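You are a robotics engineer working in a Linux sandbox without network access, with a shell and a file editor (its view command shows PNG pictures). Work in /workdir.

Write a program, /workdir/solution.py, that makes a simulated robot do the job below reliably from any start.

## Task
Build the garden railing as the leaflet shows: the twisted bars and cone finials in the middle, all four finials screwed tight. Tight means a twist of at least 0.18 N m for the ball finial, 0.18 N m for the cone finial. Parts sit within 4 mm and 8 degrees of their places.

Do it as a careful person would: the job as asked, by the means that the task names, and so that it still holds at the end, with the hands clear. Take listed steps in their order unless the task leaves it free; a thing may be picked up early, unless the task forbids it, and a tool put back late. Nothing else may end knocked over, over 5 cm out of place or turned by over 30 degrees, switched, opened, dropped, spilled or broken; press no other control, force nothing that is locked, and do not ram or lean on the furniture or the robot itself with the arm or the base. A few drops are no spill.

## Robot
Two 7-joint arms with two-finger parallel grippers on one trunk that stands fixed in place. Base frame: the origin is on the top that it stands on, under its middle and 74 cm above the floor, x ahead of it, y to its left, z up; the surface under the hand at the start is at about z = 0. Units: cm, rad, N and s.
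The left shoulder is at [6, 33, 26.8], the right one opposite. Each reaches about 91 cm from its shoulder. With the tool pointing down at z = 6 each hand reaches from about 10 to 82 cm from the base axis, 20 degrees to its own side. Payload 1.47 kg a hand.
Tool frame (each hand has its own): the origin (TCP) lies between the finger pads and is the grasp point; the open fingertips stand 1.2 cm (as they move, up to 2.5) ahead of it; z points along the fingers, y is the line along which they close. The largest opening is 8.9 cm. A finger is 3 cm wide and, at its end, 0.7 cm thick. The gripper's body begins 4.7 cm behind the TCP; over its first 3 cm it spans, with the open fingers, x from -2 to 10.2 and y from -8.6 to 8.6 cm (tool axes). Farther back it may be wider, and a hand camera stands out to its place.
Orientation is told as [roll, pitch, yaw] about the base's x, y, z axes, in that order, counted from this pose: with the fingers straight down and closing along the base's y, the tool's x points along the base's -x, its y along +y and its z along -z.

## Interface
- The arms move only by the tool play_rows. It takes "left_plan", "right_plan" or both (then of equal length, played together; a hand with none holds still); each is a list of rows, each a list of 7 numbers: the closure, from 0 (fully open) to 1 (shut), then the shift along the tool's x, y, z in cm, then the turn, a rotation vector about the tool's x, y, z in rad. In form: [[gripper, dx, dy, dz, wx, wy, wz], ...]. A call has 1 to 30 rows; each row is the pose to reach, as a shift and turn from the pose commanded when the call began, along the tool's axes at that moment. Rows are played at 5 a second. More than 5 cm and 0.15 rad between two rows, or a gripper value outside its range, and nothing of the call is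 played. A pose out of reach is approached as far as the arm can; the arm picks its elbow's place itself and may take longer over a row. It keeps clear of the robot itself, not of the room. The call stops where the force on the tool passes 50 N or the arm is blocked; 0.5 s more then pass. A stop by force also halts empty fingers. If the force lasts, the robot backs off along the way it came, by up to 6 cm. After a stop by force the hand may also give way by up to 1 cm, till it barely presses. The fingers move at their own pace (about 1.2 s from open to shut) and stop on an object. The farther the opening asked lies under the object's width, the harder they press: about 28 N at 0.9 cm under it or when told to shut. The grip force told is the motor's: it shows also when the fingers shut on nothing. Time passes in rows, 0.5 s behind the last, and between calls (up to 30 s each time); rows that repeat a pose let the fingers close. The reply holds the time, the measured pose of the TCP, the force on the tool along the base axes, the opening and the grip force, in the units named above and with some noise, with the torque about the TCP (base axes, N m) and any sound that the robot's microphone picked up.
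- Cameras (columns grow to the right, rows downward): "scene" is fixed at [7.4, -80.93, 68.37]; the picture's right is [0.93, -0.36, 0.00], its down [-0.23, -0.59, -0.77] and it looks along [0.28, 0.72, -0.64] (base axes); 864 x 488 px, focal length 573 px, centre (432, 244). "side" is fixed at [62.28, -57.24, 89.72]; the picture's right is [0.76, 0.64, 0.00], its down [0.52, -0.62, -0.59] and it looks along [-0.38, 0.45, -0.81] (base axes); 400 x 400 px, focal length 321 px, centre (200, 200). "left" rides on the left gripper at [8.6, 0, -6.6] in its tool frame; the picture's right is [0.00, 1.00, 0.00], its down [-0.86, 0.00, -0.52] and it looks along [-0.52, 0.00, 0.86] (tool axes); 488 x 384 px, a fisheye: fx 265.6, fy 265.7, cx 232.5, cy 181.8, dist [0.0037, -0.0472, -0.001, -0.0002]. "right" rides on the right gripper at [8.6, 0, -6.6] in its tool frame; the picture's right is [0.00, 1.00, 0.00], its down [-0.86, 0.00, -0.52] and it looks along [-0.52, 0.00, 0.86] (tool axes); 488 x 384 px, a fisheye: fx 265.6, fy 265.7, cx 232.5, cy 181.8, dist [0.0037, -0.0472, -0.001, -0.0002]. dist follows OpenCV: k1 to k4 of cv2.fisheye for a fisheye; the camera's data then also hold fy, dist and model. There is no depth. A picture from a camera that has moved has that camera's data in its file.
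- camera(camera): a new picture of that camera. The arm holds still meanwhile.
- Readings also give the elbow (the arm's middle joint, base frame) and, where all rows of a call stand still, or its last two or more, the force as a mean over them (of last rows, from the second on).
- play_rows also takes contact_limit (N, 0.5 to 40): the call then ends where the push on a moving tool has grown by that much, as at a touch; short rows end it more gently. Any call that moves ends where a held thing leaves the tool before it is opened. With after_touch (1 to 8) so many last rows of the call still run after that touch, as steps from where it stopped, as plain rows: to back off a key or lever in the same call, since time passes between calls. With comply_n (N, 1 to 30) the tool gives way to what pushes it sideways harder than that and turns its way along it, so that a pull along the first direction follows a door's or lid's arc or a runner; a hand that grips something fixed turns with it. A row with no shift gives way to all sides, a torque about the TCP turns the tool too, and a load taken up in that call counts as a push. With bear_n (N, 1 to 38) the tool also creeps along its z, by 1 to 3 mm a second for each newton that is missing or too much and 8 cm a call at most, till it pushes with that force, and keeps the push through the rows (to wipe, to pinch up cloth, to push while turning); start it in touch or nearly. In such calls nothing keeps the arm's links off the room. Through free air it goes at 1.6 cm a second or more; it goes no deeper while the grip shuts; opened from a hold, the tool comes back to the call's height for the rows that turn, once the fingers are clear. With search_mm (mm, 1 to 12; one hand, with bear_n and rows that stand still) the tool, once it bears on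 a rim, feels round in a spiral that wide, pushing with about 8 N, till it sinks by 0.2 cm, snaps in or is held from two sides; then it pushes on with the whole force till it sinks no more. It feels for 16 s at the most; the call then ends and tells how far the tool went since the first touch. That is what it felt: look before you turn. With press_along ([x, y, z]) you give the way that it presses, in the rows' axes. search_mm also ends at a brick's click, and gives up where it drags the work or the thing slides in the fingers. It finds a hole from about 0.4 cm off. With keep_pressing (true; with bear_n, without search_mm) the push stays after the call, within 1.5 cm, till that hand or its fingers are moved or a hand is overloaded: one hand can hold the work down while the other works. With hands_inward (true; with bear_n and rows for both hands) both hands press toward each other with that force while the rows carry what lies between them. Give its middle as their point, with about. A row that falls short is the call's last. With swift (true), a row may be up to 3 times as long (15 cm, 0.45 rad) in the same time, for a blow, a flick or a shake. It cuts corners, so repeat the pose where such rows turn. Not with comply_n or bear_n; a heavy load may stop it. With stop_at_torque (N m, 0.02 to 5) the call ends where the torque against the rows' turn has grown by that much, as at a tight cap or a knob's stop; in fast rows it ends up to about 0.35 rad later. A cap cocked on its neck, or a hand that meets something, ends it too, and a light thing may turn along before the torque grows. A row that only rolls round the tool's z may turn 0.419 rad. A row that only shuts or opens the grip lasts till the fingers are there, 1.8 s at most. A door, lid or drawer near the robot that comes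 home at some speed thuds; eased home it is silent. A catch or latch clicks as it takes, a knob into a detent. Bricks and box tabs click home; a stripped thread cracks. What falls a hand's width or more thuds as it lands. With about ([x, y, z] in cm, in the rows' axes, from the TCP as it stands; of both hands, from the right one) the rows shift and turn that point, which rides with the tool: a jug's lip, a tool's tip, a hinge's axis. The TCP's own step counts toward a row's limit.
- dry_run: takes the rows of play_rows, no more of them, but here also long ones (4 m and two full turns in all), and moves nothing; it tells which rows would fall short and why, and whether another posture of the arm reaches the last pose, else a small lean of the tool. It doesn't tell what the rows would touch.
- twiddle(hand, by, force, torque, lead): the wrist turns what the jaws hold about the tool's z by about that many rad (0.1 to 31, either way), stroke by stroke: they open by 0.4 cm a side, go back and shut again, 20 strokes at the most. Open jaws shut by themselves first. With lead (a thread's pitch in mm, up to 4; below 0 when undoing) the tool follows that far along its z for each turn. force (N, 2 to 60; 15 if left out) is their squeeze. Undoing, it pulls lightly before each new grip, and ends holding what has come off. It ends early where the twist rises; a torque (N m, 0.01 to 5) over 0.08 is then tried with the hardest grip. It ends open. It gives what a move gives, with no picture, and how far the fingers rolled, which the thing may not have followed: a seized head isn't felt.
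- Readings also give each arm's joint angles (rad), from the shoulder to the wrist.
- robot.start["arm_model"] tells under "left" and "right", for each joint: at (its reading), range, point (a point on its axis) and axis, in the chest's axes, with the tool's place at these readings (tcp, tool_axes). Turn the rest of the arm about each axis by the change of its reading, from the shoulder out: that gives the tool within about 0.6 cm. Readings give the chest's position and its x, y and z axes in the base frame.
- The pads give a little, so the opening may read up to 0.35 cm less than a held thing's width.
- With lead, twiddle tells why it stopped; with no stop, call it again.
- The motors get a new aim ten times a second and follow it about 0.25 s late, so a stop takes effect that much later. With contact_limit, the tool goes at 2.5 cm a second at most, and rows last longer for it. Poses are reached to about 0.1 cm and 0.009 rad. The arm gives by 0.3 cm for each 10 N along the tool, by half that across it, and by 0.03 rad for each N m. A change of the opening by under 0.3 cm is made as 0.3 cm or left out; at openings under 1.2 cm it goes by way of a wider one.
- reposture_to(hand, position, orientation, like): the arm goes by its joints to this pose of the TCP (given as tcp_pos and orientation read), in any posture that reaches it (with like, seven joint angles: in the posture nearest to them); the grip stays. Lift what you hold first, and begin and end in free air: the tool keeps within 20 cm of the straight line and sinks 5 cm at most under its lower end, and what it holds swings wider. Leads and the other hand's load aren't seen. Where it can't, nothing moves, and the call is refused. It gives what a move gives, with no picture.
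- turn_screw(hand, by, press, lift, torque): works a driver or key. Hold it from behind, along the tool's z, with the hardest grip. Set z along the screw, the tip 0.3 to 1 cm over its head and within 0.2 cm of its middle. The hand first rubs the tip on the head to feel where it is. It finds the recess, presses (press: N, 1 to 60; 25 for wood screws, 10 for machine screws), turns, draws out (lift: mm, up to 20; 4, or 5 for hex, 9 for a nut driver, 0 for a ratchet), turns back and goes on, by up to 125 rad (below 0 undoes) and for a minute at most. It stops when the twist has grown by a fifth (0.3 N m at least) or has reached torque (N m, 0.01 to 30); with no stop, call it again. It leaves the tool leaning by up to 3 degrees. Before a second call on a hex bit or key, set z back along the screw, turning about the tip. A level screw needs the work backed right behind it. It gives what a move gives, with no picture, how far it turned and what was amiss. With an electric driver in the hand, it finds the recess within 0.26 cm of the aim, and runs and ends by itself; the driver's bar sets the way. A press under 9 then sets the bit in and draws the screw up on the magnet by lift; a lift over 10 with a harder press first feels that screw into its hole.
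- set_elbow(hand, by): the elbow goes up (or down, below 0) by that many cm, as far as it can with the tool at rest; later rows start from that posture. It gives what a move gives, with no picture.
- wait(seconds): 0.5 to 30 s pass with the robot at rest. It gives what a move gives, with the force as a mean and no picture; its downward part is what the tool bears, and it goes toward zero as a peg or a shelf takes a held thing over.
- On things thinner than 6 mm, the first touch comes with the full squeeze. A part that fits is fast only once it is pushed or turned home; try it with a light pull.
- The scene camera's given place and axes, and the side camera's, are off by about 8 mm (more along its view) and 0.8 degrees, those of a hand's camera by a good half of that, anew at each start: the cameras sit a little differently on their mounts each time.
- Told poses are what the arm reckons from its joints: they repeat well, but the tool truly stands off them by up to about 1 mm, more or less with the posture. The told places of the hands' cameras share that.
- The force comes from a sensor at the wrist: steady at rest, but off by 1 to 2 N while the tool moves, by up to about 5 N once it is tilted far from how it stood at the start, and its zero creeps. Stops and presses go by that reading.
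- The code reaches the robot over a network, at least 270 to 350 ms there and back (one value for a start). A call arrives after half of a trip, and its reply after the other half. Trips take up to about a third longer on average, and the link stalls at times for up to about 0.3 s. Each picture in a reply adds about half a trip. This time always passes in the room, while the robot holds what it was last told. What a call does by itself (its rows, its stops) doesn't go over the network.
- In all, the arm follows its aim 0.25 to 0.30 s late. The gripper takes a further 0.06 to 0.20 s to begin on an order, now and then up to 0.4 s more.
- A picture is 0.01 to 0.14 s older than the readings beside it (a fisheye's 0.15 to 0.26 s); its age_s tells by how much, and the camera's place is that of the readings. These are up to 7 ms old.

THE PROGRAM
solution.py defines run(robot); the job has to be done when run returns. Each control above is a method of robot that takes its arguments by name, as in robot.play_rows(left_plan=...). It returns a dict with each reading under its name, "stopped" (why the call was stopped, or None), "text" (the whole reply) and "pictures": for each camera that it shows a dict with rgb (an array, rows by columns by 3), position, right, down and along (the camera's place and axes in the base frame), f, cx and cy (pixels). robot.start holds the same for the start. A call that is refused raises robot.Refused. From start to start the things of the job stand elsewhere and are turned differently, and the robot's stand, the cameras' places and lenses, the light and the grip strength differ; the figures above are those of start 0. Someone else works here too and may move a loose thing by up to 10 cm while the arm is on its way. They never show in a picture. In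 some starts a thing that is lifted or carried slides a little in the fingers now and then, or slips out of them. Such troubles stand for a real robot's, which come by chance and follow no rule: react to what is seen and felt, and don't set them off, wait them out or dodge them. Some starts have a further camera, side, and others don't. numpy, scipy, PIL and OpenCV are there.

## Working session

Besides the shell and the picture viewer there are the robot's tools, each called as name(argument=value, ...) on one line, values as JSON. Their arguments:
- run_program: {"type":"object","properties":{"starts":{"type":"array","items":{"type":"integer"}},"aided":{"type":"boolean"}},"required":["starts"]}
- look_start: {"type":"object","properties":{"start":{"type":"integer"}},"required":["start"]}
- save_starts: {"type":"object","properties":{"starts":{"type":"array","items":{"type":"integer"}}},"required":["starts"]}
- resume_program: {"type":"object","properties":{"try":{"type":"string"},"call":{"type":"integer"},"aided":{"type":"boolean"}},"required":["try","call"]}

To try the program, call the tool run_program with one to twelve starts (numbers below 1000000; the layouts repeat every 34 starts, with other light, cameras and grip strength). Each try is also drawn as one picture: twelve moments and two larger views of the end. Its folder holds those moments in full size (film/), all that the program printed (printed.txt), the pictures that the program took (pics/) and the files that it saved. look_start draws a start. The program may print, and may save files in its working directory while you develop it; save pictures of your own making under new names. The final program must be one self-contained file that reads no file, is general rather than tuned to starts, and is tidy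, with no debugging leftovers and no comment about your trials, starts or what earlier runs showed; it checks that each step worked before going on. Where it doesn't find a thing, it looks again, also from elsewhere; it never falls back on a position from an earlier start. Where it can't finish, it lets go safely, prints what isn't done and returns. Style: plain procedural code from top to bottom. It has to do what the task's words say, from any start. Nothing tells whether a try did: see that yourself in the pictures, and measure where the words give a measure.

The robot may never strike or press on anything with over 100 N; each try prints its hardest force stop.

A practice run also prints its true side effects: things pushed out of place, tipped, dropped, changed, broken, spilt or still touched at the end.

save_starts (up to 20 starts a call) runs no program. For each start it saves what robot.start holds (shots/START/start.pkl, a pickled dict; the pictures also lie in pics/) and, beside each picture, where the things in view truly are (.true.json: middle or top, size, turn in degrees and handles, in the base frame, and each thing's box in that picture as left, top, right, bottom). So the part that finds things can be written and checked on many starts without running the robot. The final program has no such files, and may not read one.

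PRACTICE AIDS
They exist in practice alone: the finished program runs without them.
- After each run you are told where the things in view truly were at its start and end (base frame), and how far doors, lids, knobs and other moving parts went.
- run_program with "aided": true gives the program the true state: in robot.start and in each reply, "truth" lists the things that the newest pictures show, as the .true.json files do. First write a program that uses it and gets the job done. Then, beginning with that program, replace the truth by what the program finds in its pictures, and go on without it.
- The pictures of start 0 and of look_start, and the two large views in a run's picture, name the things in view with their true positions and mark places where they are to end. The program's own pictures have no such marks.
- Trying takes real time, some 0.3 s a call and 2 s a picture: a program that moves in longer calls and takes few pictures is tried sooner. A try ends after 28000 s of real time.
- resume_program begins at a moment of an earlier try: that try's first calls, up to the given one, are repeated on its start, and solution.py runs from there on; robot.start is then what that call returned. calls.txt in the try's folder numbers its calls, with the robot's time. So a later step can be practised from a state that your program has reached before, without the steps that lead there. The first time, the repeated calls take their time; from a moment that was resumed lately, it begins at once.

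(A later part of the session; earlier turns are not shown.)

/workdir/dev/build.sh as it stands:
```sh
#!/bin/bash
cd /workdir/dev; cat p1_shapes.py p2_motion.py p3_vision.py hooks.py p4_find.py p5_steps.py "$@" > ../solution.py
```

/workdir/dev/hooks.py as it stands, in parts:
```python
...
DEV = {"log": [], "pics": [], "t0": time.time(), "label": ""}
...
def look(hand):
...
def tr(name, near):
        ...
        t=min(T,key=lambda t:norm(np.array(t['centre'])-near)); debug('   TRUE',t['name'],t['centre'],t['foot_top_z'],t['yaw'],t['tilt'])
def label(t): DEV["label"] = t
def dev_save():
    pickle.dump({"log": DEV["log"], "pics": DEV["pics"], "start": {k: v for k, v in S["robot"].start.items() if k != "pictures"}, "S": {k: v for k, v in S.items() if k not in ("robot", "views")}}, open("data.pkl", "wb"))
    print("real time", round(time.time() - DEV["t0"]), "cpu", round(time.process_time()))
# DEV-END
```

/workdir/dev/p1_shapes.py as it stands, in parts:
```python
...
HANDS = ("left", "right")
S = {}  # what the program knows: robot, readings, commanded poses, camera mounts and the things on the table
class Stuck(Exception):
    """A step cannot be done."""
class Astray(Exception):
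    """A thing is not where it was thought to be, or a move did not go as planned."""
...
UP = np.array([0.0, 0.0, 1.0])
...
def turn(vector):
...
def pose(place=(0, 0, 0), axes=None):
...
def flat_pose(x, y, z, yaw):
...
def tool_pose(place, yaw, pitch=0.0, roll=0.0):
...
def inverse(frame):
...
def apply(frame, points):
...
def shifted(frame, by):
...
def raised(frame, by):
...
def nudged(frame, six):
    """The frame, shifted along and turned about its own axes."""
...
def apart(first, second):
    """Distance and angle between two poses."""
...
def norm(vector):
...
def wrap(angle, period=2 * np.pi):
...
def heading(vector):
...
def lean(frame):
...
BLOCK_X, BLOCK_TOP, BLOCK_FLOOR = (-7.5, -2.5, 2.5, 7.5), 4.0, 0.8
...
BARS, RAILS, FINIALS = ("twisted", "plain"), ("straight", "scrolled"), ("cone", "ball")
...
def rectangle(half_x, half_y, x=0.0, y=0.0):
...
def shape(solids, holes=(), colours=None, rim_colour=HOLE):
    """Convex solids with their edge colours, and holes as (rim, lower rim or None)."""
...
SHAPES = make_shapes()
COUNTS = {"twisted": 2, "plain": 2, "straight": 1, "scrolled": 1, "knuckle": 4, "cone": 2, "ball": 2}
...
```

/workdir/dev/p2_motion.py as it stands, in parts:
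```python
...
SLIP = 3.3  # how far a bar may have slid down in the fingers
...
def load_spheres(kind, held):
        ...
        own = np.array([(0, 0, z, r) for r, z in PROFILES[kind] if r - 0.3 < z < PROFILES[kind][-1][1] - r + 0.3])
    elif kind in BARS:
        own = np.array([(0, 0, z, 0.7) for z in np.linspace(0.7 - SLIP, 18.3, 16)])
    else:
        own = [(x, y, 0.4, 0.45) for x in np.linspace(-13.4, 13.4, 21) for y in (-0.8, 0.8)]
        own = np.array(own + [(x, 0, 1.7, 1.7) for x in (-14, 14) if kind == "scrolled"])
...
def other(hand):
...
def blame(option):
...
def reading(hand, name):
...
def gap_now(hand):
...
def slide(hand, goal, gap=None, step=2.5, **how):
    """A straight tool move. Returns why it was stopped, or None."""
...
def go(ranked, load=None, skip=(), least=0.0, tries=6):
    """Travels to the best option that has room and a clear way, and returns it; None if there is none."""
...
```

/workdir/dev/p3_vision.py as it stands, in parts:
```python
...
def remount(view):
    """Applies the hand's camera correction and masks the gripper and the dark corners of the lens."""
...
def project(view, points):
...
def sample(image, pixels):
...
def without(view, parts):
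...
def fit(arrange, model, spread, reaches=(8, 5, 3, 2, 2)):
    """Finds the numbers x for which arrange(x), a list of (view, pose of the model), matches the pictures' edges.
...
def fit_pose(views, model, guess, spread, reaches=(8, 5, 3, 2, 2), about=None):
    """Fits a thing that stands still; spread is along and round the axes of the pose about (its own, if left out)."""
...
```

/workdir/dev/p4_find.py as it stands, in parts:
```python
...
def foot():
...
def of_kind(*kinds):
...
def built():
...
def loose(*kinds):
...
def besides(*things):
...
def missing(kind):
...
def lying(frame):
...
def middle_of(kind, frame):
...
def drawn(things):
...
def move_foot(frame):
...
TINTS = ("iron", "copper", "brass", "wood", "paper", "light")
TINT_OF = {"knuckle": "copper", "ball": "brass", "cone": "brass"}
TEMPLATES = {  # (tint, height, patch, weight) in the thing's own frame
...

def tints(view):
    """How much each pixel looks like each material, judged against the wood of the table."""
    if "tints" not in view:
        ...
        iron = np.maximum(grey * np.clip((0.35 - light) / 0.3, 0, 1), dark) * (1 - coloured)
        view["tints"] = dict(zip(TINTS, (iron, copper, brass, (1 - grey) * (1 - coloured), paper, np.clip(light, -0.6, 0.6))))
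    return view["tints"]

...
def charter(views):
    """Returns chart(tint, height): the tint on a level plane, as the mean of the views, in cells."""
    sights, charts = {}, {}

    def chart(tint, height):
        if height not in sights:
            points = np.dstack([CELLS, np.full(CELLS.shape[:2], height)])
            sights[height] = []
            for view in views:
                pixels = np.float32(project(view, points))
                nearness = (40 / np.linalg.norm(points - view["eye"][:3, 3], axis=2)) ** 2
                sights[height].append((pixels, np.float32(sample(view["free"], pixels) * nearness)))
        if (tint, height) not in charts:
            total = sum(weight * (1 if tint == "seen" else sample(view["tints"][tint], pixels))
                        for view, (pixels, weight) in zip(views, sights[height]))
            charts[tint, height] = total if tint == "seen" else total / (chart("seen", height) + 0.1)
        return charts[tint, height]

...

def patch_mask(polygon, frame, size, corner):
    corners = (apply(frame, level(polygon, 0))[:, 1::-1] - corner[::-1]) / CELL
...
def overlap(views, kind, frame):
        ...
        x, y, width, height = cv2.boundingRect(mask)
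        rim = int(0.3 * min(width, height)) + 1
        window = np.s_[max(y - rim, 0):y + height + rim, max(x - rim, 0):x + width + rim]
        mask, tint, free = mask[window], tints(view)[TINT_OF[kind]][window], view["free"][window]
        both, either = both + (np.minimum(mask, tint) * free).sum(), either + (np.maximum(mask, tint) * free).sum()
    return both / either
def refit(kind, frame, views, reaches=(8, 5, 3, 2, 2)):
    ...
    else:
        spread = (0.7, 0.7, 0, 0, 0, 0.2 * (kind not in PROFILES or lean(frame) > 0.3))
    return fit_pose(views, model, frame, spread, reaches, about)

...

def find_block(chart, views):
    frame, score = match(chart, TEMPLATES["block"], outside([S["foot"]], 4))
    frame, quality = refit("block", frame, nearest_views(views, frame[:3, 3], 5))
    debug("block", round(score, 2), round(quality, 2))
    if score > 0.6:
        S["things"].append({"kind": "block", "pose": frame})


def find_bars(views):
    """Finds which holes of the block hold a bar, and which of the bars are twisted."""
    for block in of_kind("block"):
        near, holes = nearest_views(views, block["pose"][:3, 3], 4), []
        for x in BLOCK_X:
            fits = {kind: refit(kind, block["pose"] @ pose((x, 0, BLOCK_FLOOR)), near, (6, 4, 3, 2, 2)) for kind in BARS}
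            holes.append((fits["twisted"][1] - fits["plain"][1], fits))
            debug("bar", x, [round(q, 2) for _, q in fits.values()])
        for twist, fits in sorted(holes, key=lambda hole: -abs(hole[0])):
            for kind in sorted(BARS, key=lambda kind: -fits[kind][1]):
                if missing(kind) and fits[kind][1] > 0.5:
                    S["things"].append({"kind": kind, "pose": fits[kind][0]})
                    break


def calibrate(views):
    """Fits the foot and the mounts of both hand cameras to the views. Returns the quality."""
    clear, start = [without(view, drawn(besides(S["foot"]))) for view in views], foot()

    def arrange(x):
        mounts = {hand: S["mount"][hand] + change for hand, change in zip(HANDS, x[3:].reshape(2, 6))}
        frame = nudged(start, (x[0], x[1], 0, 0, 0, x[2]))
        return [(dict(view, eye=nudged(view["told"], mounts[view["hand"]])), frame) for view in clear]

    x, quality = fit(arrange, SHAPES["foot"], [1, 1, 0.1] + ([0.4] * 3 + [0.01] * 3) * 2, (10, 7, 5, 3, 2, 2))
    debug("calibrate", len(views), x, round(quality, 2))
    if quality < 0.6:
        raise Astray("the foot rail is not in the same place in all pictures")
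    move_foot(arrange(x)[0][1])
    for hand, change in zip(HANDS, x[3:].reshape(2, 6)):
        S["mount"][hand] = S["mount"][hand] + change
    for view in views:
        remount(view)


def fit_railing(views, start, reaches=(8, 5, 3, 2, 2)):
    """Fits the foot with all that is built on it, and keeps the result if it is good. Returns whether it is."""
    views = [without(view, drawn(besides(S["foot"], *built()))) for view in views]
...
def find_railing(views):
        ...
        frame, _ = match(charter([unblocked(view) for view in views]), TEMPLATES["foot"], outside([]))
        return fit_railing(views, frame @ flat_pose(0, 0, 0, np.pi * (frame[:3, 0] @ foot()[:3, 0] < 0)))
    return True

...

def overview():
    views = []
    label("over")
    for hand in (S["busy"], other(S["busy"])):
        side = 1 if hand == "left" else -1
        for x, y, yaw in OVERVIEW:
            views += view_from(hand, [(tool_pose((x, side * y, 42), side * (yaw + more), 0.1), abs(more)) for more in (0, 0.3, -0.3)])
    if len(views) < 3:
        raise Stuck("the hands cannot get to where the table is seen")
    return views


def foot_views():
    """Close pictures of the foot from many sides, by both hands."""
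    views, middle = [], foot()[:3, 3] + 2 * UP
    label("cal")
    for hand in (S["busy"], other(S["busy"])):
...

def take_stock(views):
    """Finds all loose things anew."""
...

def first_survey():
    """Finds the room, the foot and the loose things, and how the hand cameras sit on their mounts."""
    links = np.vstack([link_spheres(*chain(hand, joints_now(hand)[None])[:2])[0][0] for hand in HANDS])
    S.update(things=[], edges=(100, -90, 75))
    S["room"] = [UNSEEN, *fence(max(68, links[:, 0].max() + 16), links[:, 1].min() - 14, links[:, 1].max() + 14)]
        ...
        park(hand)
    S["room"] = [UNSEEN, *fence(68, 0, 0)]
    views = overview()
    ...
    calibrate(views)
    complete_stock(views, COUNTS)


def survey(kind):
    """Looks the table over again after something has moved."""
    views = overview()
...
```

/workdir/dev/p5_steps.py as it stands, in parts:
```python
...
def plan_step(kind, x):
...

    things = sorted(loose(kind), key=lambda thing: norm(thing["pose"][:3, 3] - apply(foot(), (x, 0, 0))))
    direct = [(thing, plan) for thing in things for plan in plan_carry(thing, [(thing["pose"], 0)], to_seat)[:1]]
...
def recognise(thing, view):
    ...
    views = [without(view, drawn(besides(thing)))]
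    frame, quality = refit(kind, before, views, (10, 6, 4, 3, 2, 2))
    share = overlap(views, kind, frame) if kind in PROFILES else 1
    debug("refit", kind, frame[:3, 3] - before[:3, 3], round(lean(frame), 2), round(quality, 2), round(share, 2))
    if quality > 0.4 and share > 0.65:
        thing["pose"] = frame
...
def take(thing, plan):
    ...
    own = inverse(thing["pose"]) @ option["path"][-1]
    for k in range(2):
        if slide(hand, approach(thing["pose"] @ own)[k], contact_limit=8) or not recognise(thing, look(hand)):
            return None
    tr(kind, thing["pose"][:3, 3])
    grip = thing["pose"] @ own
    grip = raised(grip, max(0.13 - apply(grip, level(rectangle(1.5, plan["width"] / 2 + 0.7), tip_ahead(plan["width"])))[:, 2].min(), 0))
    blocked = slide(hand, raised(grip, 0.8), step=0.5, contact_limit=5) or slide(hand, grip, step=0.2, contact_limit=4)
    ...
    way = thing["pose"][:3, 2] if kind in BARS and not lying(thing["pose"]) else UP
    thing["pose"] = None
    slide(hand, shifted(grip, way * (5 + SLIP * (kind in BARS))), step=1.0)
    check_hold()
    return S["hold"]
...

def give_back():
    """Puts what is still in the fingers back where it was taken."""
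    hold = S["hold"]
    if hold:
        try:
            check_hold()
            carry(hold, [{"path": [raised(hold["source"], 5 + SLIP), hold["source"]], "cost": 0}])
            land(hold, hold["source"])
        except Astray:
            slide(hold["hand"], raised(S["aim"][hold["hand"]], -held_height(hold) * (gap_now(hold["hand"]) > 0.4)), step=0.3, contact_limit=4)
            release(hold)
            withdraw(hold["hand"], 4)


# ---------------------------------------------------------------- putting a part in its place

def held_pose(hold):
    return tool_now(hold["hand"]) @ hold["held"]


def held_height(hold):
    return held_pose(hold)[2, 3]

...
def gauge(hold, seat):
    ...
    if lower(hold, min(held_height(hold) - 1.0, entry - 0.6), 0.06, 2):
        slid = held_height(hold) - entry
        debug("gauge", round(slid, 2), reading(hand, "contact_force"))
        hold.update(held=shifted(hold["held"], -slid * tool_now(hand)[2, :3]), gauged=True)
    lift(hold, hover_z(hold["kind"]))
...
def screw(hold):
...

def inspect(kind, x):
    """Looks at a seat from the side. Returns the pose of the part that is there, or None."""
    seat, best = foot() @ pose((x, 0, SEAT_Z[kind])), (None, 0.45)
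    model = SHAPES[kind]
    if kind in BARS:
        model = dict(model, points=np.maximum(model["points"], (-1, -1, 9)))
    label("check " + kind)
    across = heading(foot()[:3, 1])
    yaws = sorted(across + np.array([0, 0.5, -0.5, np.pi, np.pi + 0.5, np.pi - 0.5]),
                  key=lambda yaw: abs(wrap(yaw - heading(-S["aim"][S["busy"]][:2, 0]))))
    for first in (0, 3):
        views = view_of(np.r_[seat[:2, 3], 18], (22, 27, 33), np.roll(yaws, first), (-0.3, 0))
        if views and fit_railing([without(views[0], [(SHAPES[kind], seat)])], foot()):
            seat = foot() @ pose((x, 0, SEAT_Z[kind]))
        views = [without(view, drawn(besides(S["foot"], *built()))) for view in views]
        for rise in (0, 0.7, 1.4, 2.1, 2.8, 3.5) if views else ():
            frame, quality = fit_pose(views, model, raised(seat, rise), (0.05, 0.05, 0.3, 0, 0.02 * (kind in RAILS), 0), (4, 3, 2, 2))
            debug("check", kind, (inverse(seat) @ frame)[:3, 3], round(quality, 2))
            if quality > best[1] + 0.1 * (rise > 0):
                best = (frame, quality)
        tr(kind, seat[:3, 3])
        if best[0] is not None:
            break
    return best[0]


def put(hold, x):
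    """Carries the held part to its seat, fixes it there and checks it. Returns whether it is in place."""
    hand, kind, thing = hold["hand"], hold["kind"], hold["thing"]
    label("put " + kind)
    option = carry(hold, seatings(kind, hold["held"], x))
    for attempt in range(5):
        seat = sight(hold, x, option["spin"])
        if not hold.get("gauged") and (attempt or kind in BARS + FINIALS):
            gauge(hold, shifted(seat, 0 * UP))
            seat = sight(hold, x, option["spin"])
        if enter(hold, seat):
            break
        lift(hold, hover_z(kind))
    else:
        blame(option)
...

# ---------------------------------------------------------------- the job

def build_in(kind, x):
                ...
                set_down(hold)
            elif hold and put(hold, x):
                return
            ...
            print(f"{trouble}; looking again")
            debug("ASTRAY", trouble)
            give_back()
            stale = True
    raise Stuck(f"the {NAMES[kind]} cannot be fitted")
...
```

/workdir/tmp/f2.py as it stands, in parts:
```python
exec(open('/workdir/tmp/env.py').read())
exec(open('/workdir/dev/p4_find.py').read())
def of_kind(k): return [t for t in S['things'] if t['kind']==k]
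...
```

```bash
cd /workdir; cp -r dev /workdir/data/dev_backup_013; python3 - <<'EOF'
p='dev/p4_find.py'; s=open(p).read()
def rep(a,b,cnt=1):
    global s
    assert a in s, a
    s=s.replace(a,b) if cnt==0 else s.replace(a,b,cnt)
def between(a,b,new):
    global s
    i=s.index(a); j=s.index(b,i); s=s[:i]+new+s[j:]
rep('''        view["tints"] = dict(zip(TINTS, (iron, copper, brass, (1 - grey) * (1 - coloured), paper, np.clip(light, -0.6, 0.6))))
''','''        shares = (iron, copper, brass, (1 - grey) * (1 - coloured), paper, np.clip(light / 1.2 + 0.5, 0, 1))
        view["tints"] = {tint: np.uint8(255 * share) for tint, share in zip(TINTS, shares)}
''')
rep('"""How much each pixel looks like each material, judged','"""How much (0 to 255) each pixel looks like each material, judged')
rep("tints(view)[TINT_OF[kind]][window], view","tints(view)[TINT_OF[kind]][window] / 255, view")
between('    sights, charts = {}, {}','    return chart','''    charts = {}

    def chart(tint, height):
        if height not in charts:
            points = np.dstack([CELLS, np.full(CELLS.shape[:2], height)])
            seen, totals = 0, np.zeros((len(TINTS), *CELLS.shape[:2]), np.float32)
            for view in views:
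                pixels = project(view, points)
                weight = np.float32(sample(view["free"], pixels) * 1600 / ((points - view["eye"][:3, 3]) ** 2).sum(2))
                seen, totals = seen + weight, totals + [weight * sample(view["tints"][each], pixels) for each in TINTS]
            charts[height] = dict(zip(TINTS, totals / 255 / (seen + 0.1)), seen=seen)
            charts[height]["light"] = 1.2 * (charts[height]["light"] - 0.5 * seen / (seen + 0.1))
        return charts[height][tint]

''')
between('def find_block(','def calibrate(','''def find_block(chart, views):
    frame, score = match(chart, TEMPLATES["block"], outside([S["foot"]], 4))
    frame, quality = refit("block", facing_as(frame, S["block"]["pose"]), nearest_views(views, frame[:3, 3], 5))
    debug("block", round(score, 2), round(quality, 2))
    if score > 0.6:
        S["block"]["pose"] = frame
        S["things"].append(S["block"])


def facing_as(frame, before):
    """The pose of a long thing whose ends are alike, with its x pointing the way it did before."""
    return frame @ flat_pose(0, 0, 0, np.pi * (frame[:3, 0] @ before[:3, 0] < 0))


def fit_in_block(kind, x, views):
    near = nearest_views(views, S["block"]["pose"][:3, 3], 4)
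    return refit(kind, S["block"]["pose"] @ pose((x, 0, BLOCK_FLOOR)), near, (6, 4, 3, 2, 2))


def find_standing_bars(views):
    for x, kind in zip(BLOCK_X, S["block"]["bars"]):
        frame, quality = fit_in_block(kind, x, views)
        debug("bar", kind, x, round(quality, 2))
        if quality > 0.45 and missing(kind):
            S["things"].append({"kind": kind, "pose": frame})


def find_lying_bars(views):
    """Finds bars that have fallen, and lie on the table or on something."""
    while any(map(missing, BARS)):
        clear = [without(view, drawn(S["things"])) for view in views]
        chart, found = charter(clear), []
        matches = [(*match(chart, bar_template(height), outside([])), height) for height in (0.9, 2.0, 3.3, 4.8)]
        for spot, score, height in sorted(matches, key=lambda entry: -entry[1])[:2]:
            near = nearest_views(clear, spot[:3, 3], 5)
            for yaw, slope in [(yaw, slope) for yaw in (0, np.pi) for slope in (0, 0.2, -0.2)] if score > 0.2 else ():
                guess = spot @ flat_pose(0, 0, height - 0.3, yaw) @ pose(axes=turn((0, np.pi / 2 + slope, 0))) @ pose((0, 0, -7.5))
                found.append((*refit("plain", guess, near), near))
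        if not found:
            return
        frame, _, near = max(found, key=lambda entry: entry[1])
        frame, quality, kind = max([(*refit(kind, frame, near), kind) for kind in BARS if missing(kind)], key=lambda entry: entry[1])
        debug("lying bar", [round(entry[1], 2) for entry in matches], [round(entry[1], 2) for entry in found], kind, round(quality, 2))
        if quality < 0.5:
            return
        S["things"].append({"kind": kind, "pose": frame})


''')
rep('''def tints(view):''','''def bar_template(height):
    return [("iron", height, rectangle(6.5, 0.4), 1), *[("iron", height, rectangle(6.5, 0.4, 0, y), -0.5) for y in (-1.9, 1.9)]]


def tints(view):''')
rep('''    else:
        spread = (0.7, 0.7, 0, 0, 0, 0.2''','''    elif kind in BARS:
        spread, about = (0.7, 0.7, 0.7, 0, 0.1, 0.1), flat_pose(*middle_of(kind, frame), heading(frame[:3, 2]))
    else:
        spread = (0.7, 0.7, 0, 0, 0, 0.2''')
between('    def arrange(x):\n        mounts','def fit_railing','''    def arrange(x):
        changes = dict(zip(HANDS, x[6:].reshape(2, 6)))
        frames = {hand: shifted(nudged(start, (x[0], x[1], 0, 0, 0, x[2])), side * x[3:6]) for hand, side in zip(HANDS, (1, -1))}
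        return [(dict(view, eye=nudged(view["told"], S["mount"][view["hand"]] + changes[view["hand"]])), frames[view["hand"]])
                for view in clear]

    x, quality = fit(arrange, SHAPES["foot"], [1, 1, 0.1] + [0.02] * 3 + ([0.4] * 3 + [0.01] * 3) * 2, (10, 7, 5, 3, 2, 2))
    debug("calibrate", len(views), x, round(quality, 2))
    if quality < 0.6:
        raise Astray("the foot rail is not in the same place in all pictures")
    move_foot(nudged(start, (x[0], x[1], 0, 0, 0, x[2])))
    for hand, change in zip(HANDS, x[6:].reshape(2, 6)):
        S["mount"][hand] = S["mount"][hand] + change
    for view in views:
        remount(view)


''')
rep('''"""Fits the foot and the mounts of both hand cameras to the views. Returns the quality."""''','''"""Fits the foot, how differently the two arms reckon its place, and the mounts of both hand cameras to the views."""''')
rep("frame @ flat_pose(0, 0, 0, np.pi * (frame[:3, 0] @ foot()[:3, 0] < 0)))\n    return True","facing_as(frame, foot()))\n    return True")
between('def overview():','def foot_views','''def overview():
    """Pictures of the whole table, taken from above all that may stand on it."""
    views, room = [], S["room"]
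    S["room"] = [UNSEEN, *room]
    label("over")
    for hand in (S["busy"], other(S["busy"])):
        side = 1 if hand == "left" else -1
        for x, y, yaw in OVERVIEW:
            views += view_from(hand, [(tool_pose((x, side * y, 42), side * (yaw + more), 0.1), abs(more)) for more in (0, 0.3, -0.3)])
    S["room"] = room
    if len(views) < 3:
        raise Stuck("the hands cannot get to where the table is seen")
    return views


''')
between('def take_stock(views):','def first_survey','''def find_missing(views):
    views = [without(unblocked(view), drawn(built())) for view in views]
    chart = charter(views)
    if not of_kind("block"):
        find_block(chart, views)
        find_standing_bars(views if of_kind("block") else [])
    find_rails(chart, views)
    find_round_parts(chart, views)
    find_lying_bars(views)


def take_stock(views):
    """Finds all loose things anew."""
    S["things"] = [*of_kind("foot", "leaflet"), *built()]
    find_missing(views)


def tell_bars_apart(views):
    """Looks at the block from both sides to learn which two of its holes hold the twisted bars."""
    label("block")
    frame = S["block"]["pose"]
    for side in (1, -1):
        yaws = heading(side * frame[:3, 1]) + np.array([0, 0.4, -0.4, 0.8, -0.8])
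        views = views + view_of(frame[:3, 3] + 9 * UP, (27, 32, 38), yaws, (-0.2, 0.1))
    twist = [fit_in_block("twisted", x, views)[1] - fit_in_block("plain", x, views)[1] for x in BLOCK_X]
    debug("twist", np.array(twist))
    S["block"]["bars"] = ["twisted" if amount >= sorted(twist)[2] else "plain" for amount in twist]
    return views


def complete_stock(views, needed):
    """Takes stock; as long as a needed kind is short, looks more closely at one part of the table after another."""
    take_stock(views)
    far, right, left = S["edges"]
    spots = [np.array([x, y, 0]) for x in np.arange(6, far, 22) for y in np.linspace(right + 10, left - 10, 5)]
    while spots and any(map(missing, needed)):
        seen = charter([unblocked(view) for view in views])("seen", 1.3)
        spots.sort(key=lambda spot: np.median(seen[np.linalg.norm(CELLS - spot[:2], axis=2) < 12]))
        label("more")
        debug("short of", [kind for kind in COUNTS if missing(kind)])
        for spot in spots[:5]:
            views = views + view_of(spot, (38, 46, 54), np.arange(8) * np.pi / 4, (0.3, -0.1))
        del spots[:5]
        find_missing(views)
    debug("stock", " ".join(f"{thing['kind'][:3]}{thing['pose'][:3, 3].round(1)}{'L' * lying(thing['pose'])}" for thing in besides(*built())))


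''')
rep('''    S["room"] = [UNSEEN, *fence(68, 0, 0)]''','''    S["room"] = fence(68, 0, 0)''')
rep('''S.update(things=[], edges=(100, -90, 75))''','''S.update(things=[], edges=(100, -90, 75), block={"kind": "block", "pose": np.eye(4), "bars": BARS * 2})''')
rep('''    complete_stock(views, COUNTS)
''','''    complete_stock(views, COUNTS)
    if not of_kind("block"):
        raise Astray("the bars are not found")
    take_stock(tell_bars_apart(views))
''')
rep('''        find_block(chart, views)
        find_standing_bars(views if of_kind("block") else [])
''','''        find_block(chart, views)
    if of_kind("block"):
        find_standing_bars(views)
''')
rep('''        if quality > 0.45 and missing(kind):
            S["things"].append({"kind": kind, "pose": frame})''','''        if quality > 0.45 and missing(kind) and all(apart(frame, bar["pose"])[0] > 2 for bar in loose(*BARS)):
            S["things"].append({"kind": kind, "pose": frame})''')
open(p,'w').write(s)
EOF
cat > tmp/t2.py <<'EOF'
exec(open('/workdir/tmp/env.py').read())
np.set_printoptions(precision=2,suppress=True,linewidth=200)
ims=[]
for r in sys.argv[1:]:
    d=load(f'013_start{r}')
    idx=[i for i,p in enumerate(d['pics']) if p['label']=='over'][-8:]
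    views=[view_of(d['pics'][i]) for i in idx]
    T=truths({'start':{},'pics':[d['pics'][i] for i in idx]})
    blk=of_kind('block')[0]; T0=truths({'start':d['start'],'pics':d['pics'][:8]})
    B0=[t for t in T0 if t['name']=='bar block'][0]; B0=facing_as(flat_pose(*B0['centre'][:2],0,np.radians(B0['yaw'])),blk['pose'])
    order=[KIND[min([t for t in T0 if t['name'].endswith(' bar')],key=lambda t:norm(t['centre'][:2]-apply(B0,(x,0,0))[:2]))['name']] for x in BLOCK_X]
    S['block']=dict(blk,bars=order)
    for t in T:
        if t['name'].endswith(' bar') and abs(t['centre'][2]-10.7)<.15:
            x=apply(inverse(foot()),t['centre'])[0]
            if not built(): S['things'].append({'kind':'twisted','seat':flat_pose(round(x),0,1.2,0)}); move_foot(foot())
    t0=time.time(); LOG.clear(); take_stock(views)
    print(r,round(time.time()-t0),[l for l in LOG if l[0] in('lying bar','block')],[l[3] for l in LOG if l[0]=='bar'])
    for b in loose(*BARS):
        if lying(b['pose']):
            c=apply(b['pose'],(0,0,9.5)); t=min([t for t in T if t['name'].endswith(' bar')],key=lambda t:norm(c-t['centre']))
            print('   ',b['kind'],c,round(np.degrees(lean(b['pose']))),'true',t['name'],t['centre'],t['tilt'])
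            v=nearest_views(views,c,1)[0]; px=project(v,c).astype(int); x0,y0=np.clip(px-70,0,(348,244))
            ims.append(overlay(v,[(SHAPES[b['kind']],b['pose'])],(x0,y0,x0+140,y0+140),3))
    print('    missing',[k for k in COUNTS if missing(k)],[(t['name'],t['centre'],t['tilt']) for t in T if t['name'].endswith(' bar') and t['tilt']>20])
save(ims,4)
EOF
python3 tmp/t2.py 137 140 141 145 157 158; python3 tmp/t1.py 136 | head -1
```

```text
('calibrate', 20, array([ 0.09,  0.01,  0.01, -0.02,  0.08,  0.03, -0.21, -0.08,  0.06, -0.  ,  0.  ,  0.  , -0.21, -0.32,  0.2 , -0.  ,  0.  , -0.  ]), 0.87) {'left': array([ 0.07,  0.48, -0.15, -0.01, -0.  , -0.01]), 'right': array([-0.13,  0.5 ,  0.91, -0.  , -0.  ,  0.01])}Traceback (most recent call last):
  File "/workdir/tmp/t2.py", line 17, in <module>
    t0=time.time(); LOG.clear(); take_stock(views)
                                 ~~~~~~~~~~^^^^^^^
  File "<string>", line 1284, in take_stock
  File "<string>", line 1271, in find_missing
  File "<string>", line 987, in charter
NameError: name 'tint' is not defined. Did you mean: 'tints'?
```

```bash
cd /workdir; grep -n -A22 "^def charter" dev/p4_find.py | tail -8; python3 - <<'EOF'
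p='/workdir/dev/p4_find.py'; s=open(p).read()
i=s.index('        return charts[height][tint]\n'); j=s.index('def patch_mask')
s=s[:i]+'        return charts[height][tint]\n\n    return chart\n\n\n'+s[j:]
open(p,'w').write(s)
EOF
python3 tmp/t2.py 137 140 141 145 157 158
```

```text
137-
138-    return charts[tint, height]
139-
140-    return chart
141-
142-
143-def patch_mask(polygon, frame, size, corner):
144-    corners = (apply(frame, level(polygon, 0))[:, 1::-1] - corner[::-1]) / CELLTraceback (most recent call last):
  File "/workdir/tmp/t2.py", line 17, in <module>
    t0=time.time(); LOG.clear(); take_stock(views)
                                 ~~~~~~~~~~^^^^^^^
  File "<string>", line 1282, in take_stock
  File "<string>", line 1271, in find_missing
  File "<string>", line 1122, in find_block
  File "<string>", line 1005, in match
  File "<string>", line 1005, in <genexpr>
  File "<string>", line 981, in chart
OverflowError: Python integer 1600 out of bounds for uint8
```

```bash
cd /workdir; sed -i 's/sample(view\["free"\], pixels) \* 1600 \//sample(view["free"], pixels) * 1600.0 \//' dev/p4_find.py; python3 tmp/t2.py 137 140 141 145 157 158
```

```text
137 6 [('block', 1.7, 0.74), ('lying bar', [0.68, 0.72, 0.53, 0.5], [0.82, 0.83, 0.76, 0.73, 0.73, 0.73, 0.81, 0.81, 0.76, 0.7, 0.73, 0.74], 'twisted', 0.75)] [0.91, 0.24, 0.95, 0.28]
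    twisted [38.66  3.81  1.61] 104 true twisted bar [37.2, -1.0, 2.8] 76
    missing [] [('twisted bar', [37.2, -1.0, 2.8], 76)]
140 6 [('block', 1.67, 0.8), ('lying bar', [0.69, 0.75, 0.76, 0.62], [0.47, 0.51, 0.49, 0.37, 0.4, 0.38, 0.48, 0.46, 0.48, 0.43, 0.43, 0.4], 'twisted', 0.56)] [0.88, 0.39, 0.75, 0.35]
    twisted [46.38 12.64  3.82] 93 true plain bar [41.9, 13.8, 10.3] 5
    missing [] [('twisted bar', [48.9, 4.4, 0.7], 90)]
141 8 [('block', 1.51, 0.82), ('lying bar', [0.91, 0.82, 0.67, 0.87], [0.79, 0.63, 0.71, 0.74, 0.57, 0.62, 0.87, 0.86, 0.86, 0.82, 0.83, 0.83], 'plain', 0.87), ('lying bar', [0.91, 0.82, 0.51, 0.51], [0.79, 0.63, 0.71, 0.74, 0.57, 0.62, 0.79, 0.8, 0.8, 0.75, 0.77, 0.76], 'twisted', 0.75)] [0.8, 0.25, 0.31, 0.32]
    plain [38.87 27.86  4.69] 91 true twisted bar [38.9, 27.8, 4.7] 90
    twisted [24.34 -2.33  1.16] 87 true plain bar [24.4, -2.2, 1.0] 87
    missing [] [('plain bar', [24.4, -2.2, 1.0], 87), ('twisted bar', [38.9, 27.8, 4.7], 90)]
145 8 [('block', 1.62, 0.79), ('lying bar', [0.59, 0.59, 0.73, 0.87], [0.68, 0.69, 0.72, 0.81, 0.79, 0.74, 0.69, 0.69, 0.72, 0.77, 0.79, 0.75], 'plain', 0.81), ('lying bar', [0.65, 0.63, 0.61, 0.48], [0.5, 0.44, 0.47, 0.48, 0.43, 0.47, 0.47, 0.52, 0.47, 0.5, 0.5, 0.46], 'twisted', 0.51)] [0.77, 0.29, 0.2, 0.27]
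    plain [35.84 29.61  4.68] 89 true twisted bar [35.8, 29.6, 4.7] 90
    twisted [39.56 24.83  3.95] 89 true twisted bar [35.8, 29.6, 4.7] 90
    missing [] [('plain bar', [31.0, -0.4, 3.2], 90), ('twisted bar', [35.8, 29.6, 4.7], 90)]
157 6 [('block', 1.49, 0.72), ('lying bar', [0.59, 0.56, 0.71, 0.82], [0.9, 0.9, 0.89, 0.88, 0.87, 0.87, 0.89, 0.87, 0.89, 0.87, 0.85, 0.88], 'plain', 0.9)] [0.88, 0.5, 0.35, 0.22]
    plain [40.99 18.01  4.52] 90 true plain bar [41.0, 18.1, 4.6] 90
    missing [] [('plain bar', [41.0, 18.1, 4.6], 90)]
158 8 [('block', 1.26, 0.87), ('lying bar', [0.63, 0.64, 0.73, 0.86], [0.86, 0.84, 0.85, 0.89, 0.89, 0.89, 0.86, 0.85, 0.85, 0.9, 0.88, 0.91], 'plain', 0.91), ('lying bar', [0.63, 0.64, 0.64, 0.66], [0.87, 0.86, 0.87, 0.92, 0.92, 0.93, 0.26, 0.35, 0.45, 0.58, 0.46, 0.56], 'twisted', 0.84)] [0.71, 0.31, 0.33, 0.2]
    plain [38.78  9.64  4.71] 90 true twisted bar [38.7, 9.7, 4.7] 90
    twisted [42.27 15.49  4.53] 90 true plain bar [42.2, 15.5, 4.6] 90
    missing [] [('plain bar', [42.2, 15.5, 4.6], 90), ('twisted bar', [38.7, 9.7, 4.7], 90)]
```

```bash
cd /workdir; python3 - <<'EOF'
p='dev/p4_find.py'; s=open(p).read()
def between(a,b,new):
    global s
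    i=s.index(a); j=s.index(b,i); s=s[:i]+new+s[j:]
between('def find_lying_bars(','def calibrate(','''def find_lying_bars(views):
    """Finds bars that have fallen, and lie on the table or on something."""
    tried = []
    while any(map(missing, BARS)) and len(tried) < 5:
        clear = [without(view, drawn(S["things"])) for view in views]
        chart = charter(clear)
        spot, _, height = max([(*match(chart, bar_template(height), outside(tried, 1.2)), height) for height in (0.9, 2.0, 3.3, 4.8)],
                              key=lambda entry: entry[1])
        tried.append({"pose": spot})
        near = nearest_views(clear, spot[:3, 3], 5)
        guesses = [spot @ flat_pose(0, 0, height - 0.3, yaw) @ pose(axes=turn((0, np.pi / 2 + slope, 0))) @ pose((0, 0, -7))
                   for yaw in (0, np.pi) for slope in (0, 0.2, -0.2)]
        frame, _ = max([refit("plain", guess, near) for guess in guesses], key=lambda entry: entry[1])
        frame, quality, kind = max([(*refit(kind, frame, near), kind) for kind in BARS if missing(kind)], key=lambda entry: entry[1])
        debug("lying bar", spot[:2, 3], height, kind, round(quality, 2), round(overlap(near, kind, frame), 2))
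        if quality > 0.62 and overlap(near, kind, frame) > 0.4:
            S["things"].append({"kind": kind, "pose": frame})


''')
s=s.replace('TINT_OF = {"knuckle": "copper", "ball": "brass", "cone": "brass"}','TINT_OF = {"knuckle": "copper", "ball": "brass", "cone": "brass", "twisted": "iron", "plain": "iron"}')
s=s.replace("near, (6, 4, 3, 2, 2))\n\n\ndef find_standing","near, (8, 6, 4, 3, 2, 2))\n\n\ndef find_standing")
s=s.replace('''        rim = int(0.3 * min(width, height)) + 1
        window = np.s_[max(y - rim, 0):y + height + rim, max(x - rim, 0):x + width + rim]
        mask, tint, free = mask[window], tints(view)[TINT_OF[kind]][window] / 255, view["free"][window]
''','''        rim = int(0.8 * view["f"] / norm(view["eye"][:3, 3] - middle_of(kind, frame))) + 1
        window = np.s_[max(y - rim, 0):y + height + rim, max(x - rim, 0):x + width + rim]
        mask, tint = mask[window], tints(view)[TINT_OF[kind]][window] / 255
        free = view["free"][window] * cv2.dilate(mask, np.ones((2 * rim + 1,) * 2, np.uint8))
''')
open(p,'w').write(s)
EOF
python3 tmp/t2.py 137 140 141 145 157 158
```

```text
137 6 [('block', 1.7, 0.74), ('lying bar', array([38.5,  3. ]), 2.0, 'twisted', 0.9, np.float64(0.72))] [0.92, 0.23, 0.94, 0.28]
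    twisted [37.24 -1.03  2.81] 76 true twisted bar [37.2, -1.0, 2.8] 76
    missing [] [('twisted bar', [37.2, -1.0, 2.8], 76)]
140 12 [('block', 1.67, 0.8), ('lying bar', array([47. , 11.5]), 3.3, 'twisted', 0.55, np.float64(0.47)), ('lying bar', array([63.5, 13. ]), 0.9, 'twisted', 0.27, np.float64(0.35)), ('lying bar', array([49. ,  7.5]), 0.9, 'twisted', 0.38, np.float64(0.41)), ('lying bar', array([29., 58.]), 0.9, 'twisted', 0.42, np.float64(0.49)), ('lying bar', array([ 9.5, 58. ]), 0.9, 'twisted', 0.41, np.float64(0.5))] [0.88, 0.4, 0.79, 0.31]
    missing ['twisted'] [('twisted bar', [48.9, 4.4, 0.7], 90)]
141 8 [('block', 1.51, 0.82), ('lying bar', array([24., -5.]), 0.9, 'plain', 0.81, np.float64(0.74)), ('lying bar', array([39. , 25.5]), 4.8, 'twisted', 0.85, np.float64(0.66))] [0.79, 0.23, 0.33, 0.34]
    plain [24.35 -2.33  1.  ] 87 true plain bar [24.4, -2.2, 1.0] 87
    twisted [38.87 27.85  4.68] 91 true twisted bar [38.9, 27.8, 4.7] 90
    missing [] [('plain bar', [24.4, -2.2, 1.0], 87), ('twisted bar', [38.9, 27.8, 4.7], 90)]
145 10 [('block', 1.62, 0.79), ('lying bar', array([35.5, 32.5]), 4.8, 'twisted', 0.79, np.float64(0.6)), ('lying bar', array([39.5, 24. ]), 0.9, 'plain', 0.48, np.float64(0.37)), ('lying bar', array([32.,  2.]), 3.3, 'plain', 0.9, np.float64(0.56))] [0.8, 0.3, 0.29, 0.3]
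    twisted [35.86 29.42  4.66] 90 true twisted bar [35.8, 29.6, 4.7] 90
    plain [31.04 -0.45  3.23] 90 true plain bar [31.0, -0.4, 3.2] 90
    missing [] [('plain bar', [31.0, -0.4, 3.2], 90), ('twisted bar', [35.8, 29.6, 4.7], 90)]
157 6 [('block', 1.49, 0.72), ('lying bar', array([40.5, 15.5]), 4.8, 'plain', 0.9, np.float64(0.64))] [0.88, 0.56, 0.33, 0.23]
    plain [40.99 18.01  4.54] 90 true plain bar [41.0, 18.1, 4.6] 90
    missing [] [('plain bar', [41.0, 18.1, 4.6], 90)]
158 8 [('block', 1.26, 0.87), ('lying bar', array([39. , 12.5]), 4.8, 'twisted', 0.9, np.float64(0.65)), ('lying bar', array([42., 18.]), 4.8, 'plain', 0.92, np.float64(0.54))] [0.72, 0.31, 0.35, 0.25]
    twisted [38.77  9.66  4.71] 90 true twisted bar [38.7, 9.7, 4.7] 90
    plain [42.26 15.5   4.5 ] 90 true plain bar [42.2, 15.5, 4.6] 90
    missing [] [('plain bar', [42.2, 15.5, 4.6], 90), ('twisted bar', [38.7, 9.7, 4.7], 90)]
```

```bash
cd /workdir; python3 - <<'EOF'
p='dev/p5_steps.py'; s=open(p).read()
def rep(a,b):
    global s
    assert a in s, a
    s=s.replace(a,b,1)
def between(a,b,new):
    global s
    i=s.index(a); j=s.index(b,i); s=s[:i]+new+s[j:]
rep('''    frame, quality = refit(kind, before, views, (10, 6, 4, 3, 2, 2))
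    share''','''    frame, quality = refit(kind, before, views, (10, 6, 4, 3, 2, 2))
    if quality == 0:
        frame, quality = refit(kind, before, [view], (6, 4, 3, 2, 2))
    share''')
rep('''    for k in range(2):
        if slide(hand, approach(thing["pose"] @ own)[k], contact_limit=8) or not recognise(thing, look(hand)):
            return None
''','''    for k in range(2):
        if slide(hand, approach(thing["pose"] @ own)[k], contact_limit=8):
            return None
        if not (k and kind in BARS and not lying(thing["pose"]) or recognise(thing, look(hand))):
            return None
''')
rep('''    thing["pose"] = None
    slide(hand, shifted(grip, way * (5 + SLIP * (kind in BARS))), step=1.0)
''','''    S["hold"]["stood"], thing["pose"] = thing["pose"], None
    slide(hand, shifted(grip, way * (5.5 + SLIP * (kind in BARS))), step=1.0)
''')
between('def give_back():','# ---------------------------------------------------------------- putting','''def give_back():
    """Puts what is still in the fingers back where it was taken, or else down where the hand is."""
    hold = S["hold"]
    if hold is None:
        return
    hand = hold["hand"]
    try:
        check_hold()
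        carry(hold, [{"path": [raised(hold["source"], 5.5 + SLIP), hold["source"]], "cost": 0}])
        if hold["kind"] in BARS and not lying(hold["stood"]):
            push_home(hold)
        else:
            land(hold, hold["source"])
    except Astray:
        if gap_now(hand) > 0.4:
            slide(hand, raised(S["aim"][hand], -held_height(hold)), step=0.3, contact_limit=4)
    if S["hold"]:
        release(hold)
        withdraw(hand, 4)


''')
rep('''        slid = held_height(hold) - entry
        debug("gauge", round(slid, 2), reading(hand, "contact_force"))
''','''        slid = held_height(hold) - entry
        debug("gauge", round(slid, 2), reading(hand, "contact_force"))
''')
rep('''        for rise in (0, 0.7, 1.4, 2.1, 2.8, 3.5) if views else ():''','''        for rise in (0, 0.7, 1.4, 2.1, 2.8, 3.5) if views else ():''')
between('def inspect(kind, x):','# ---------------------------------------------------------------- the job','''def inspect(kind, x):
    """Looks at a seat from the side. Returns the pose of the part that is there, or None."""
    model, best = SHAPES[kind], (None, 0.45)
    if kind in BARS:
        model = dict(model, points=np.maximum(model["points"], (-1, -1, 9)))
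    label("check " + kind)
    yaws = sorted(heading(foot()[:3, 1]) + np.array([0, 0.5, -0.5, np.pi, np.pi + 0.5, np.pi - 0.5]),
                  key=lambda yaw: abs(wrap(yaw - heading(-S["aim"][S["busy"]][:2, 0]))))
    for first in (0, 3):
        for view in view_of(apply(foot(), (x, 0, 18)), (22, 27, 33), np.roll(yaws, first), (-0.3, 0)):
            best = max([best, *seat_fits(view, kind, model, x)], key=lambda entry: entry[1])
        tr(kind, apply(foot(), (x, 0, SEAT_Z[kind])))
        if best[0] is not None:
            break
    return best[0]


def seat_fits(view, kind, model, x):
    """Poses and merits of a part that is in its seat, or stuck above it."""
    fit_railing([without(view, [(SHAPES[kind], foot() @ pose((x, 0, SEAT_Z[kind])))])], foot())
    fits = []
    for rise in (0, 0.7, 1.4, 2.1, 2.8, 3.5):
        frame, quality = fit_pose([view], model, foot() @ pose((x, 0, SEAT_Z[kind] + rise)),
                                  (0.05, 0.05, 0.3, 0, 0.02 * (kind in RAILS), 0), (4, 3, 2, 2))
        fits.append((frame, quality - 0.1 * (rise > 0)))
    debug("check", kind, [(round(frame[2, 3] - SEAT_Z[kind], 2), round(quality, 2)) for frame, quality in fits])
    return fits


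def put(hold, x):
    """Carries the held part to its seat, fixes it there and lets go. Returns whether it felt right."""
    hand, kind = hold["hand"], hold["kind"]
    label("put " + kind)
    option = carry(hold, seatings(kind, hold["held"], x))
    for attempt in range(5):
        seat = sight(hold, x, option["spin"])
        if not hold.get("gauged") and (attempt or kind in BARS + FINIALS):
            gauge(hold, seat)
            seat = sight(hold, x, option["spin"])
        if enter(hold, seat):
            break
        lift(hold, hover_z(kind))
    else:
        blame(option)
        raise Astray(f"the {NAMES[kind]} does not go in")
    fixed = screw(hold) if kind in FINIALS else push_home(hold)
    release(hold, 1.6)
    hold["thing"]["pose"] = seat
    slide(hand, raised(S["aim"][hand], PIN_TOP + 9.5 - S["aim"][hand][2, 3]))
    return fixed


def confirm(thing, x, fixed):
    """Checks a part that was put in its seat, and counts it as built if it is right. Returns whether it is."""
    kind = thing["kind"]
    found = inspect(kind, x)
    if found is None:
        print(f"The {NAMES[kind]} does not show in its seat; looking for it on the table.")
        survey(kind)
        if not missing(kind):
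            return False
        if not fixed:
            raise Stuck(f"a {NAMES[kind]} is lost")
        found = foot() @ pose((x, 0, SEAT_Z[kind]))
        S["things"].append(thing)
    thing["pose"] = found
    if abs(found[2, 3] - SEAT_Z[kind]) < (0.6 if fixed else 0.3) and (fixed or kind not in FINIALS):
        thing["seat"] = flat_pose(x, 0, SEAT_Z[kind], 0)
        move_foot(foot())
    elif kind in FINIALS:
        raise Stuck(f"the {NAMES[kind]} does not get tight")
    return "seat" in thing


''')
rep('''            elif hold and put(hold, x):''','''            elif hold and confirm(thing, x, put(hold, x)):''')
rep('''            debug("ASTRAY", trouble)
''','''            debug("ASTRAY", trouble)
            dev_count()
''')
rep("things = sorted(loose(kind), key=","things = sorted(loose(kind), key=")
open(p,'w').write(s)
p='dev/hooks.py'; s=open(p).read()
rep("def label(t)","""def dev_count():
    DEV["n"] = DEV.get("n", 0) + 1
    if DEV["n"] > 3: raise Stuck("dev limit")
def label(t)""")
rep("""round(time.process_time()))""","""round(time.process_time()), "MB", __import__("resource").getrusage(0).ru_maxrss // 1024)""")
open(p,'w').write(s)
EOF
cat > tmp/t3.py <<'EOF'
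exec(open('/workdir/tmp/env.py').read())
np.set_printoptions(precision=2,suppress=True,linewidth=200)
ims=[]
for r in sys.argv[1:]:
    d=load(f'013_start{r}'); S['things']=[S['foot']]
    for p in [p for p in d['pics'] if p['label']=='check twisted'][:2]:
        v=view_of(p); t=[t for t in p['truth'] if t['name']=='twisted bar' and abs(t['centre'][2]-10.7)<.1]
        if not t: continue
        x=round(apply(inverse(foot()),t[0]['centre'])[0]); m=SHAPES['twisted']; m=dict(m,points=np.maximum(m['points'],(-1,-1,9)))
        for xx in (x,-x): seat_fits(v,'twisted',m,xx); print(r,xx==x,LOG[-1][2])
        ims.append(overlay(v,[(m,foot()@pose((x,0,1.2)))],(130,60,330,300),2))
save(ims[:8],4)
EOF
python3 tmp/t3.py 137 139 140 145 157 | sed 's/np.float64//g'
```

```text
137 True [((-0.04), 0.66), ((0.43), 0.48), ((1.56), 0.42), ((1.76), 0.4), ((2.49), 0.26), ((3.55), 0.19)]
137 False [((-0.2), 0.05), ((0.47), -0.05), ((1.46), 0.06), ((1.95), -0.0), ((2.8), -0.02), ((3.5), 0.02)]
137 True [((-0.07), 0.6), ((0.73), 0.44), ((0.88), 0.42), ((2.02), 0.25), ((2.53), 0.21), ((3.08), 0.23)]
137 False [((-0.06), 0.05), ((0.51), -0.07), ((1.4), -0.02), ((1.92), 0.01), ((2.7), 0.0), ((3.76), 0.07)]
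139 True [((-0.02), 0.7), ((0.26), 0.56), ((1.28), 0.35), ((1.91), 0.45), ((2.33), 0.26), ((3.51), 0.19)]
139 False [((-0.0), 0.11), ((0.77), 0.04), ((1.44), 0.02), ((2.22), 0.21), ((2.74), 0.18), ((3.51), 0.11)]
140 True [((-0.01), 0.7), ((0.24), 0.46), ((1.38), 0.34), ((1.78), 0.39), ((2.66), 0.24), ((3.28), 0.16)]
140 False [((-0.0), 0.01), ((0.73), -0.02), ((1.16), -0.05), ((1.88), -0.02), ((2.71), -0.02), ((3.74), 0.04)]
140 True [((-0.07), 0.71), ((0.63), 0.39), ((1.32), 0.32), ((1.67), 0.35), ((2.89), 0.24), ((3.45), 0.11)]
140 False [((-0.06), 0.04), ((0.67), -0.04), ((1.41), -0.07), ((2.17), -0.05), ((2.83), -0.06), ((3.33), -0.08)]
145 True [((-0.02), 0.69), ((0.32), 0.4), ((1.6), 0.36), ((1.98), 0.41), ((2.33), 0.26), ((3.25), 0.22)]
145 False [((0.06), 0.03), ((0.7), -0.09), ((1.45), -0.08), ((2.14), -0.09), ((2.74), -0.09), ((3.51), -0.08)]
145 True [((-0.18), 0.56), ((0.66), 0.4), ((0.87), 0.38), ((2.24), 0.27), ((2.84), 0.2), ((3.02), 0.23)]
145 False [((-0.07), 0.01), ((0.63), -0.03), ((1.47), -0.06), ((2.11), -0.07), ((2.64), -0.04), ((3.62), -0.03)]
157 True [((-0.03), 0.74), ((0.25), 0.54), ((1.63), 0.43), ((1.91), 0.39), ((2.38), 0.33), ((3.49), 0.25)]
157 False [((0.11), 0.05), ((0.62), -0.07), ((1.62), -0.01), ((2.19), 0.01), ((2.92), 0.0), ((3.43), -0.03)]
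157 True [((-0.2), 0.55), ((0.79), 0.35), ((1.19), 0.37), ((1.56), 0.32), ((2.74), 0.21), ((3.47), 0.17)]
157 False [((0.06), 0.11), ((0.61), 0.02), ((1.27), 0.01), ((2.28), 0.08), ((2.81), 0.08), ((3.64), -0.0)]
```

```bash
cd /workdir; sed -i 's/model, best = SHAPES\[kind\], (None, 0.45)/model, best = SHAPES[kind], (None, 0.36)/' dev/p5_steps.py; cat > tmp/lint.py <<'EOF'
import ast,builtins,sys
src=open('/workdir/solution.py').read(); t=ast.parse(src)
top=set(dir(builtins))
for n in t.body:
    for m in ([n] if isinstance(n,(ast.FunctionDef,ast.ClassDef)) else []): top.add(m.name)
    if isinstance(n,(ast.Import,ast.ImportFrom)): top|={a.asname or a.name for a in n.names}
    if isinstance(n,ast.Assign): top|={x.id for tg in n.targets for x in ast.walk(tg) if isinstance(x,ast.Name)}
used=set()
for n in t.body:
    if isinstance(n,ast.FunctionDef):
        loc={a.arg for x in ast.walk(n) if isinstance(x,ast.arguments) for a in x.args+x.kwonlyargs+[y for y in (x.vararg,x.kwarg) if y]}|{x.id for x in ast.walk(n) if isinstance(x,ast.Name) and isinstance(x.ctx,ast.Store)}|{x.name for x in ast.walk(n) if isinstance(x,(ast.FunctionDef,ast.ExceptHandler)) and x.name}
        for x in ast.walk(n):
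            if isinstance(x,ast.Name) and isinstance(x.ctx,ast.Load) and x.id not in loc|top: print('undefined',n.name,x.id)
        sh=(loc-{n.name})&{m.name for m in t.body if isinstance(m,ast.FunctionDef)}
        for name in sh:
            if any(isinstance(c,ast.Call) and isinstance(c.func,ast.Name) and c.func.id==name for c in ast.walk(n)): print('SHADOW+CALL',n.name,name)
            elif '-v' in sys.argv: print('shadow',n.name,name)
used={x.id for x in ast.walk(t) if isinstance(x,ast.Name) and isinstance(x.ctx,ast.Load)}
print('unused',sorted(top-set(dir(builtins))-used-{'run'}), 'longest',max(map(len,src.split('\n'))),'lines',src.count('\n'))
EOF
bash dev/build.sh; python3 tmp/lint.py
cat > tmp/lg.sh <<'EOF'
#!/bin/bash
# lg.sh run_start from to [width]
grep -v -e identify -e parked -e "] rail " -e "] block" -e "] bar " -e calibrate /workdir/runs/$1/log.txt | sed 's/np.float64//g; s/  */ /g' | awk -F'[][ ]' -v a=${2:-0} -v b=${3:-99999} '$2>=a && $2<=b' | cut -c1-${4:-170}
EOF
chmod +x tmp/lg.sh
```

```text
unused ['aligning', 'at_height'] longest 282 lines 1949
```

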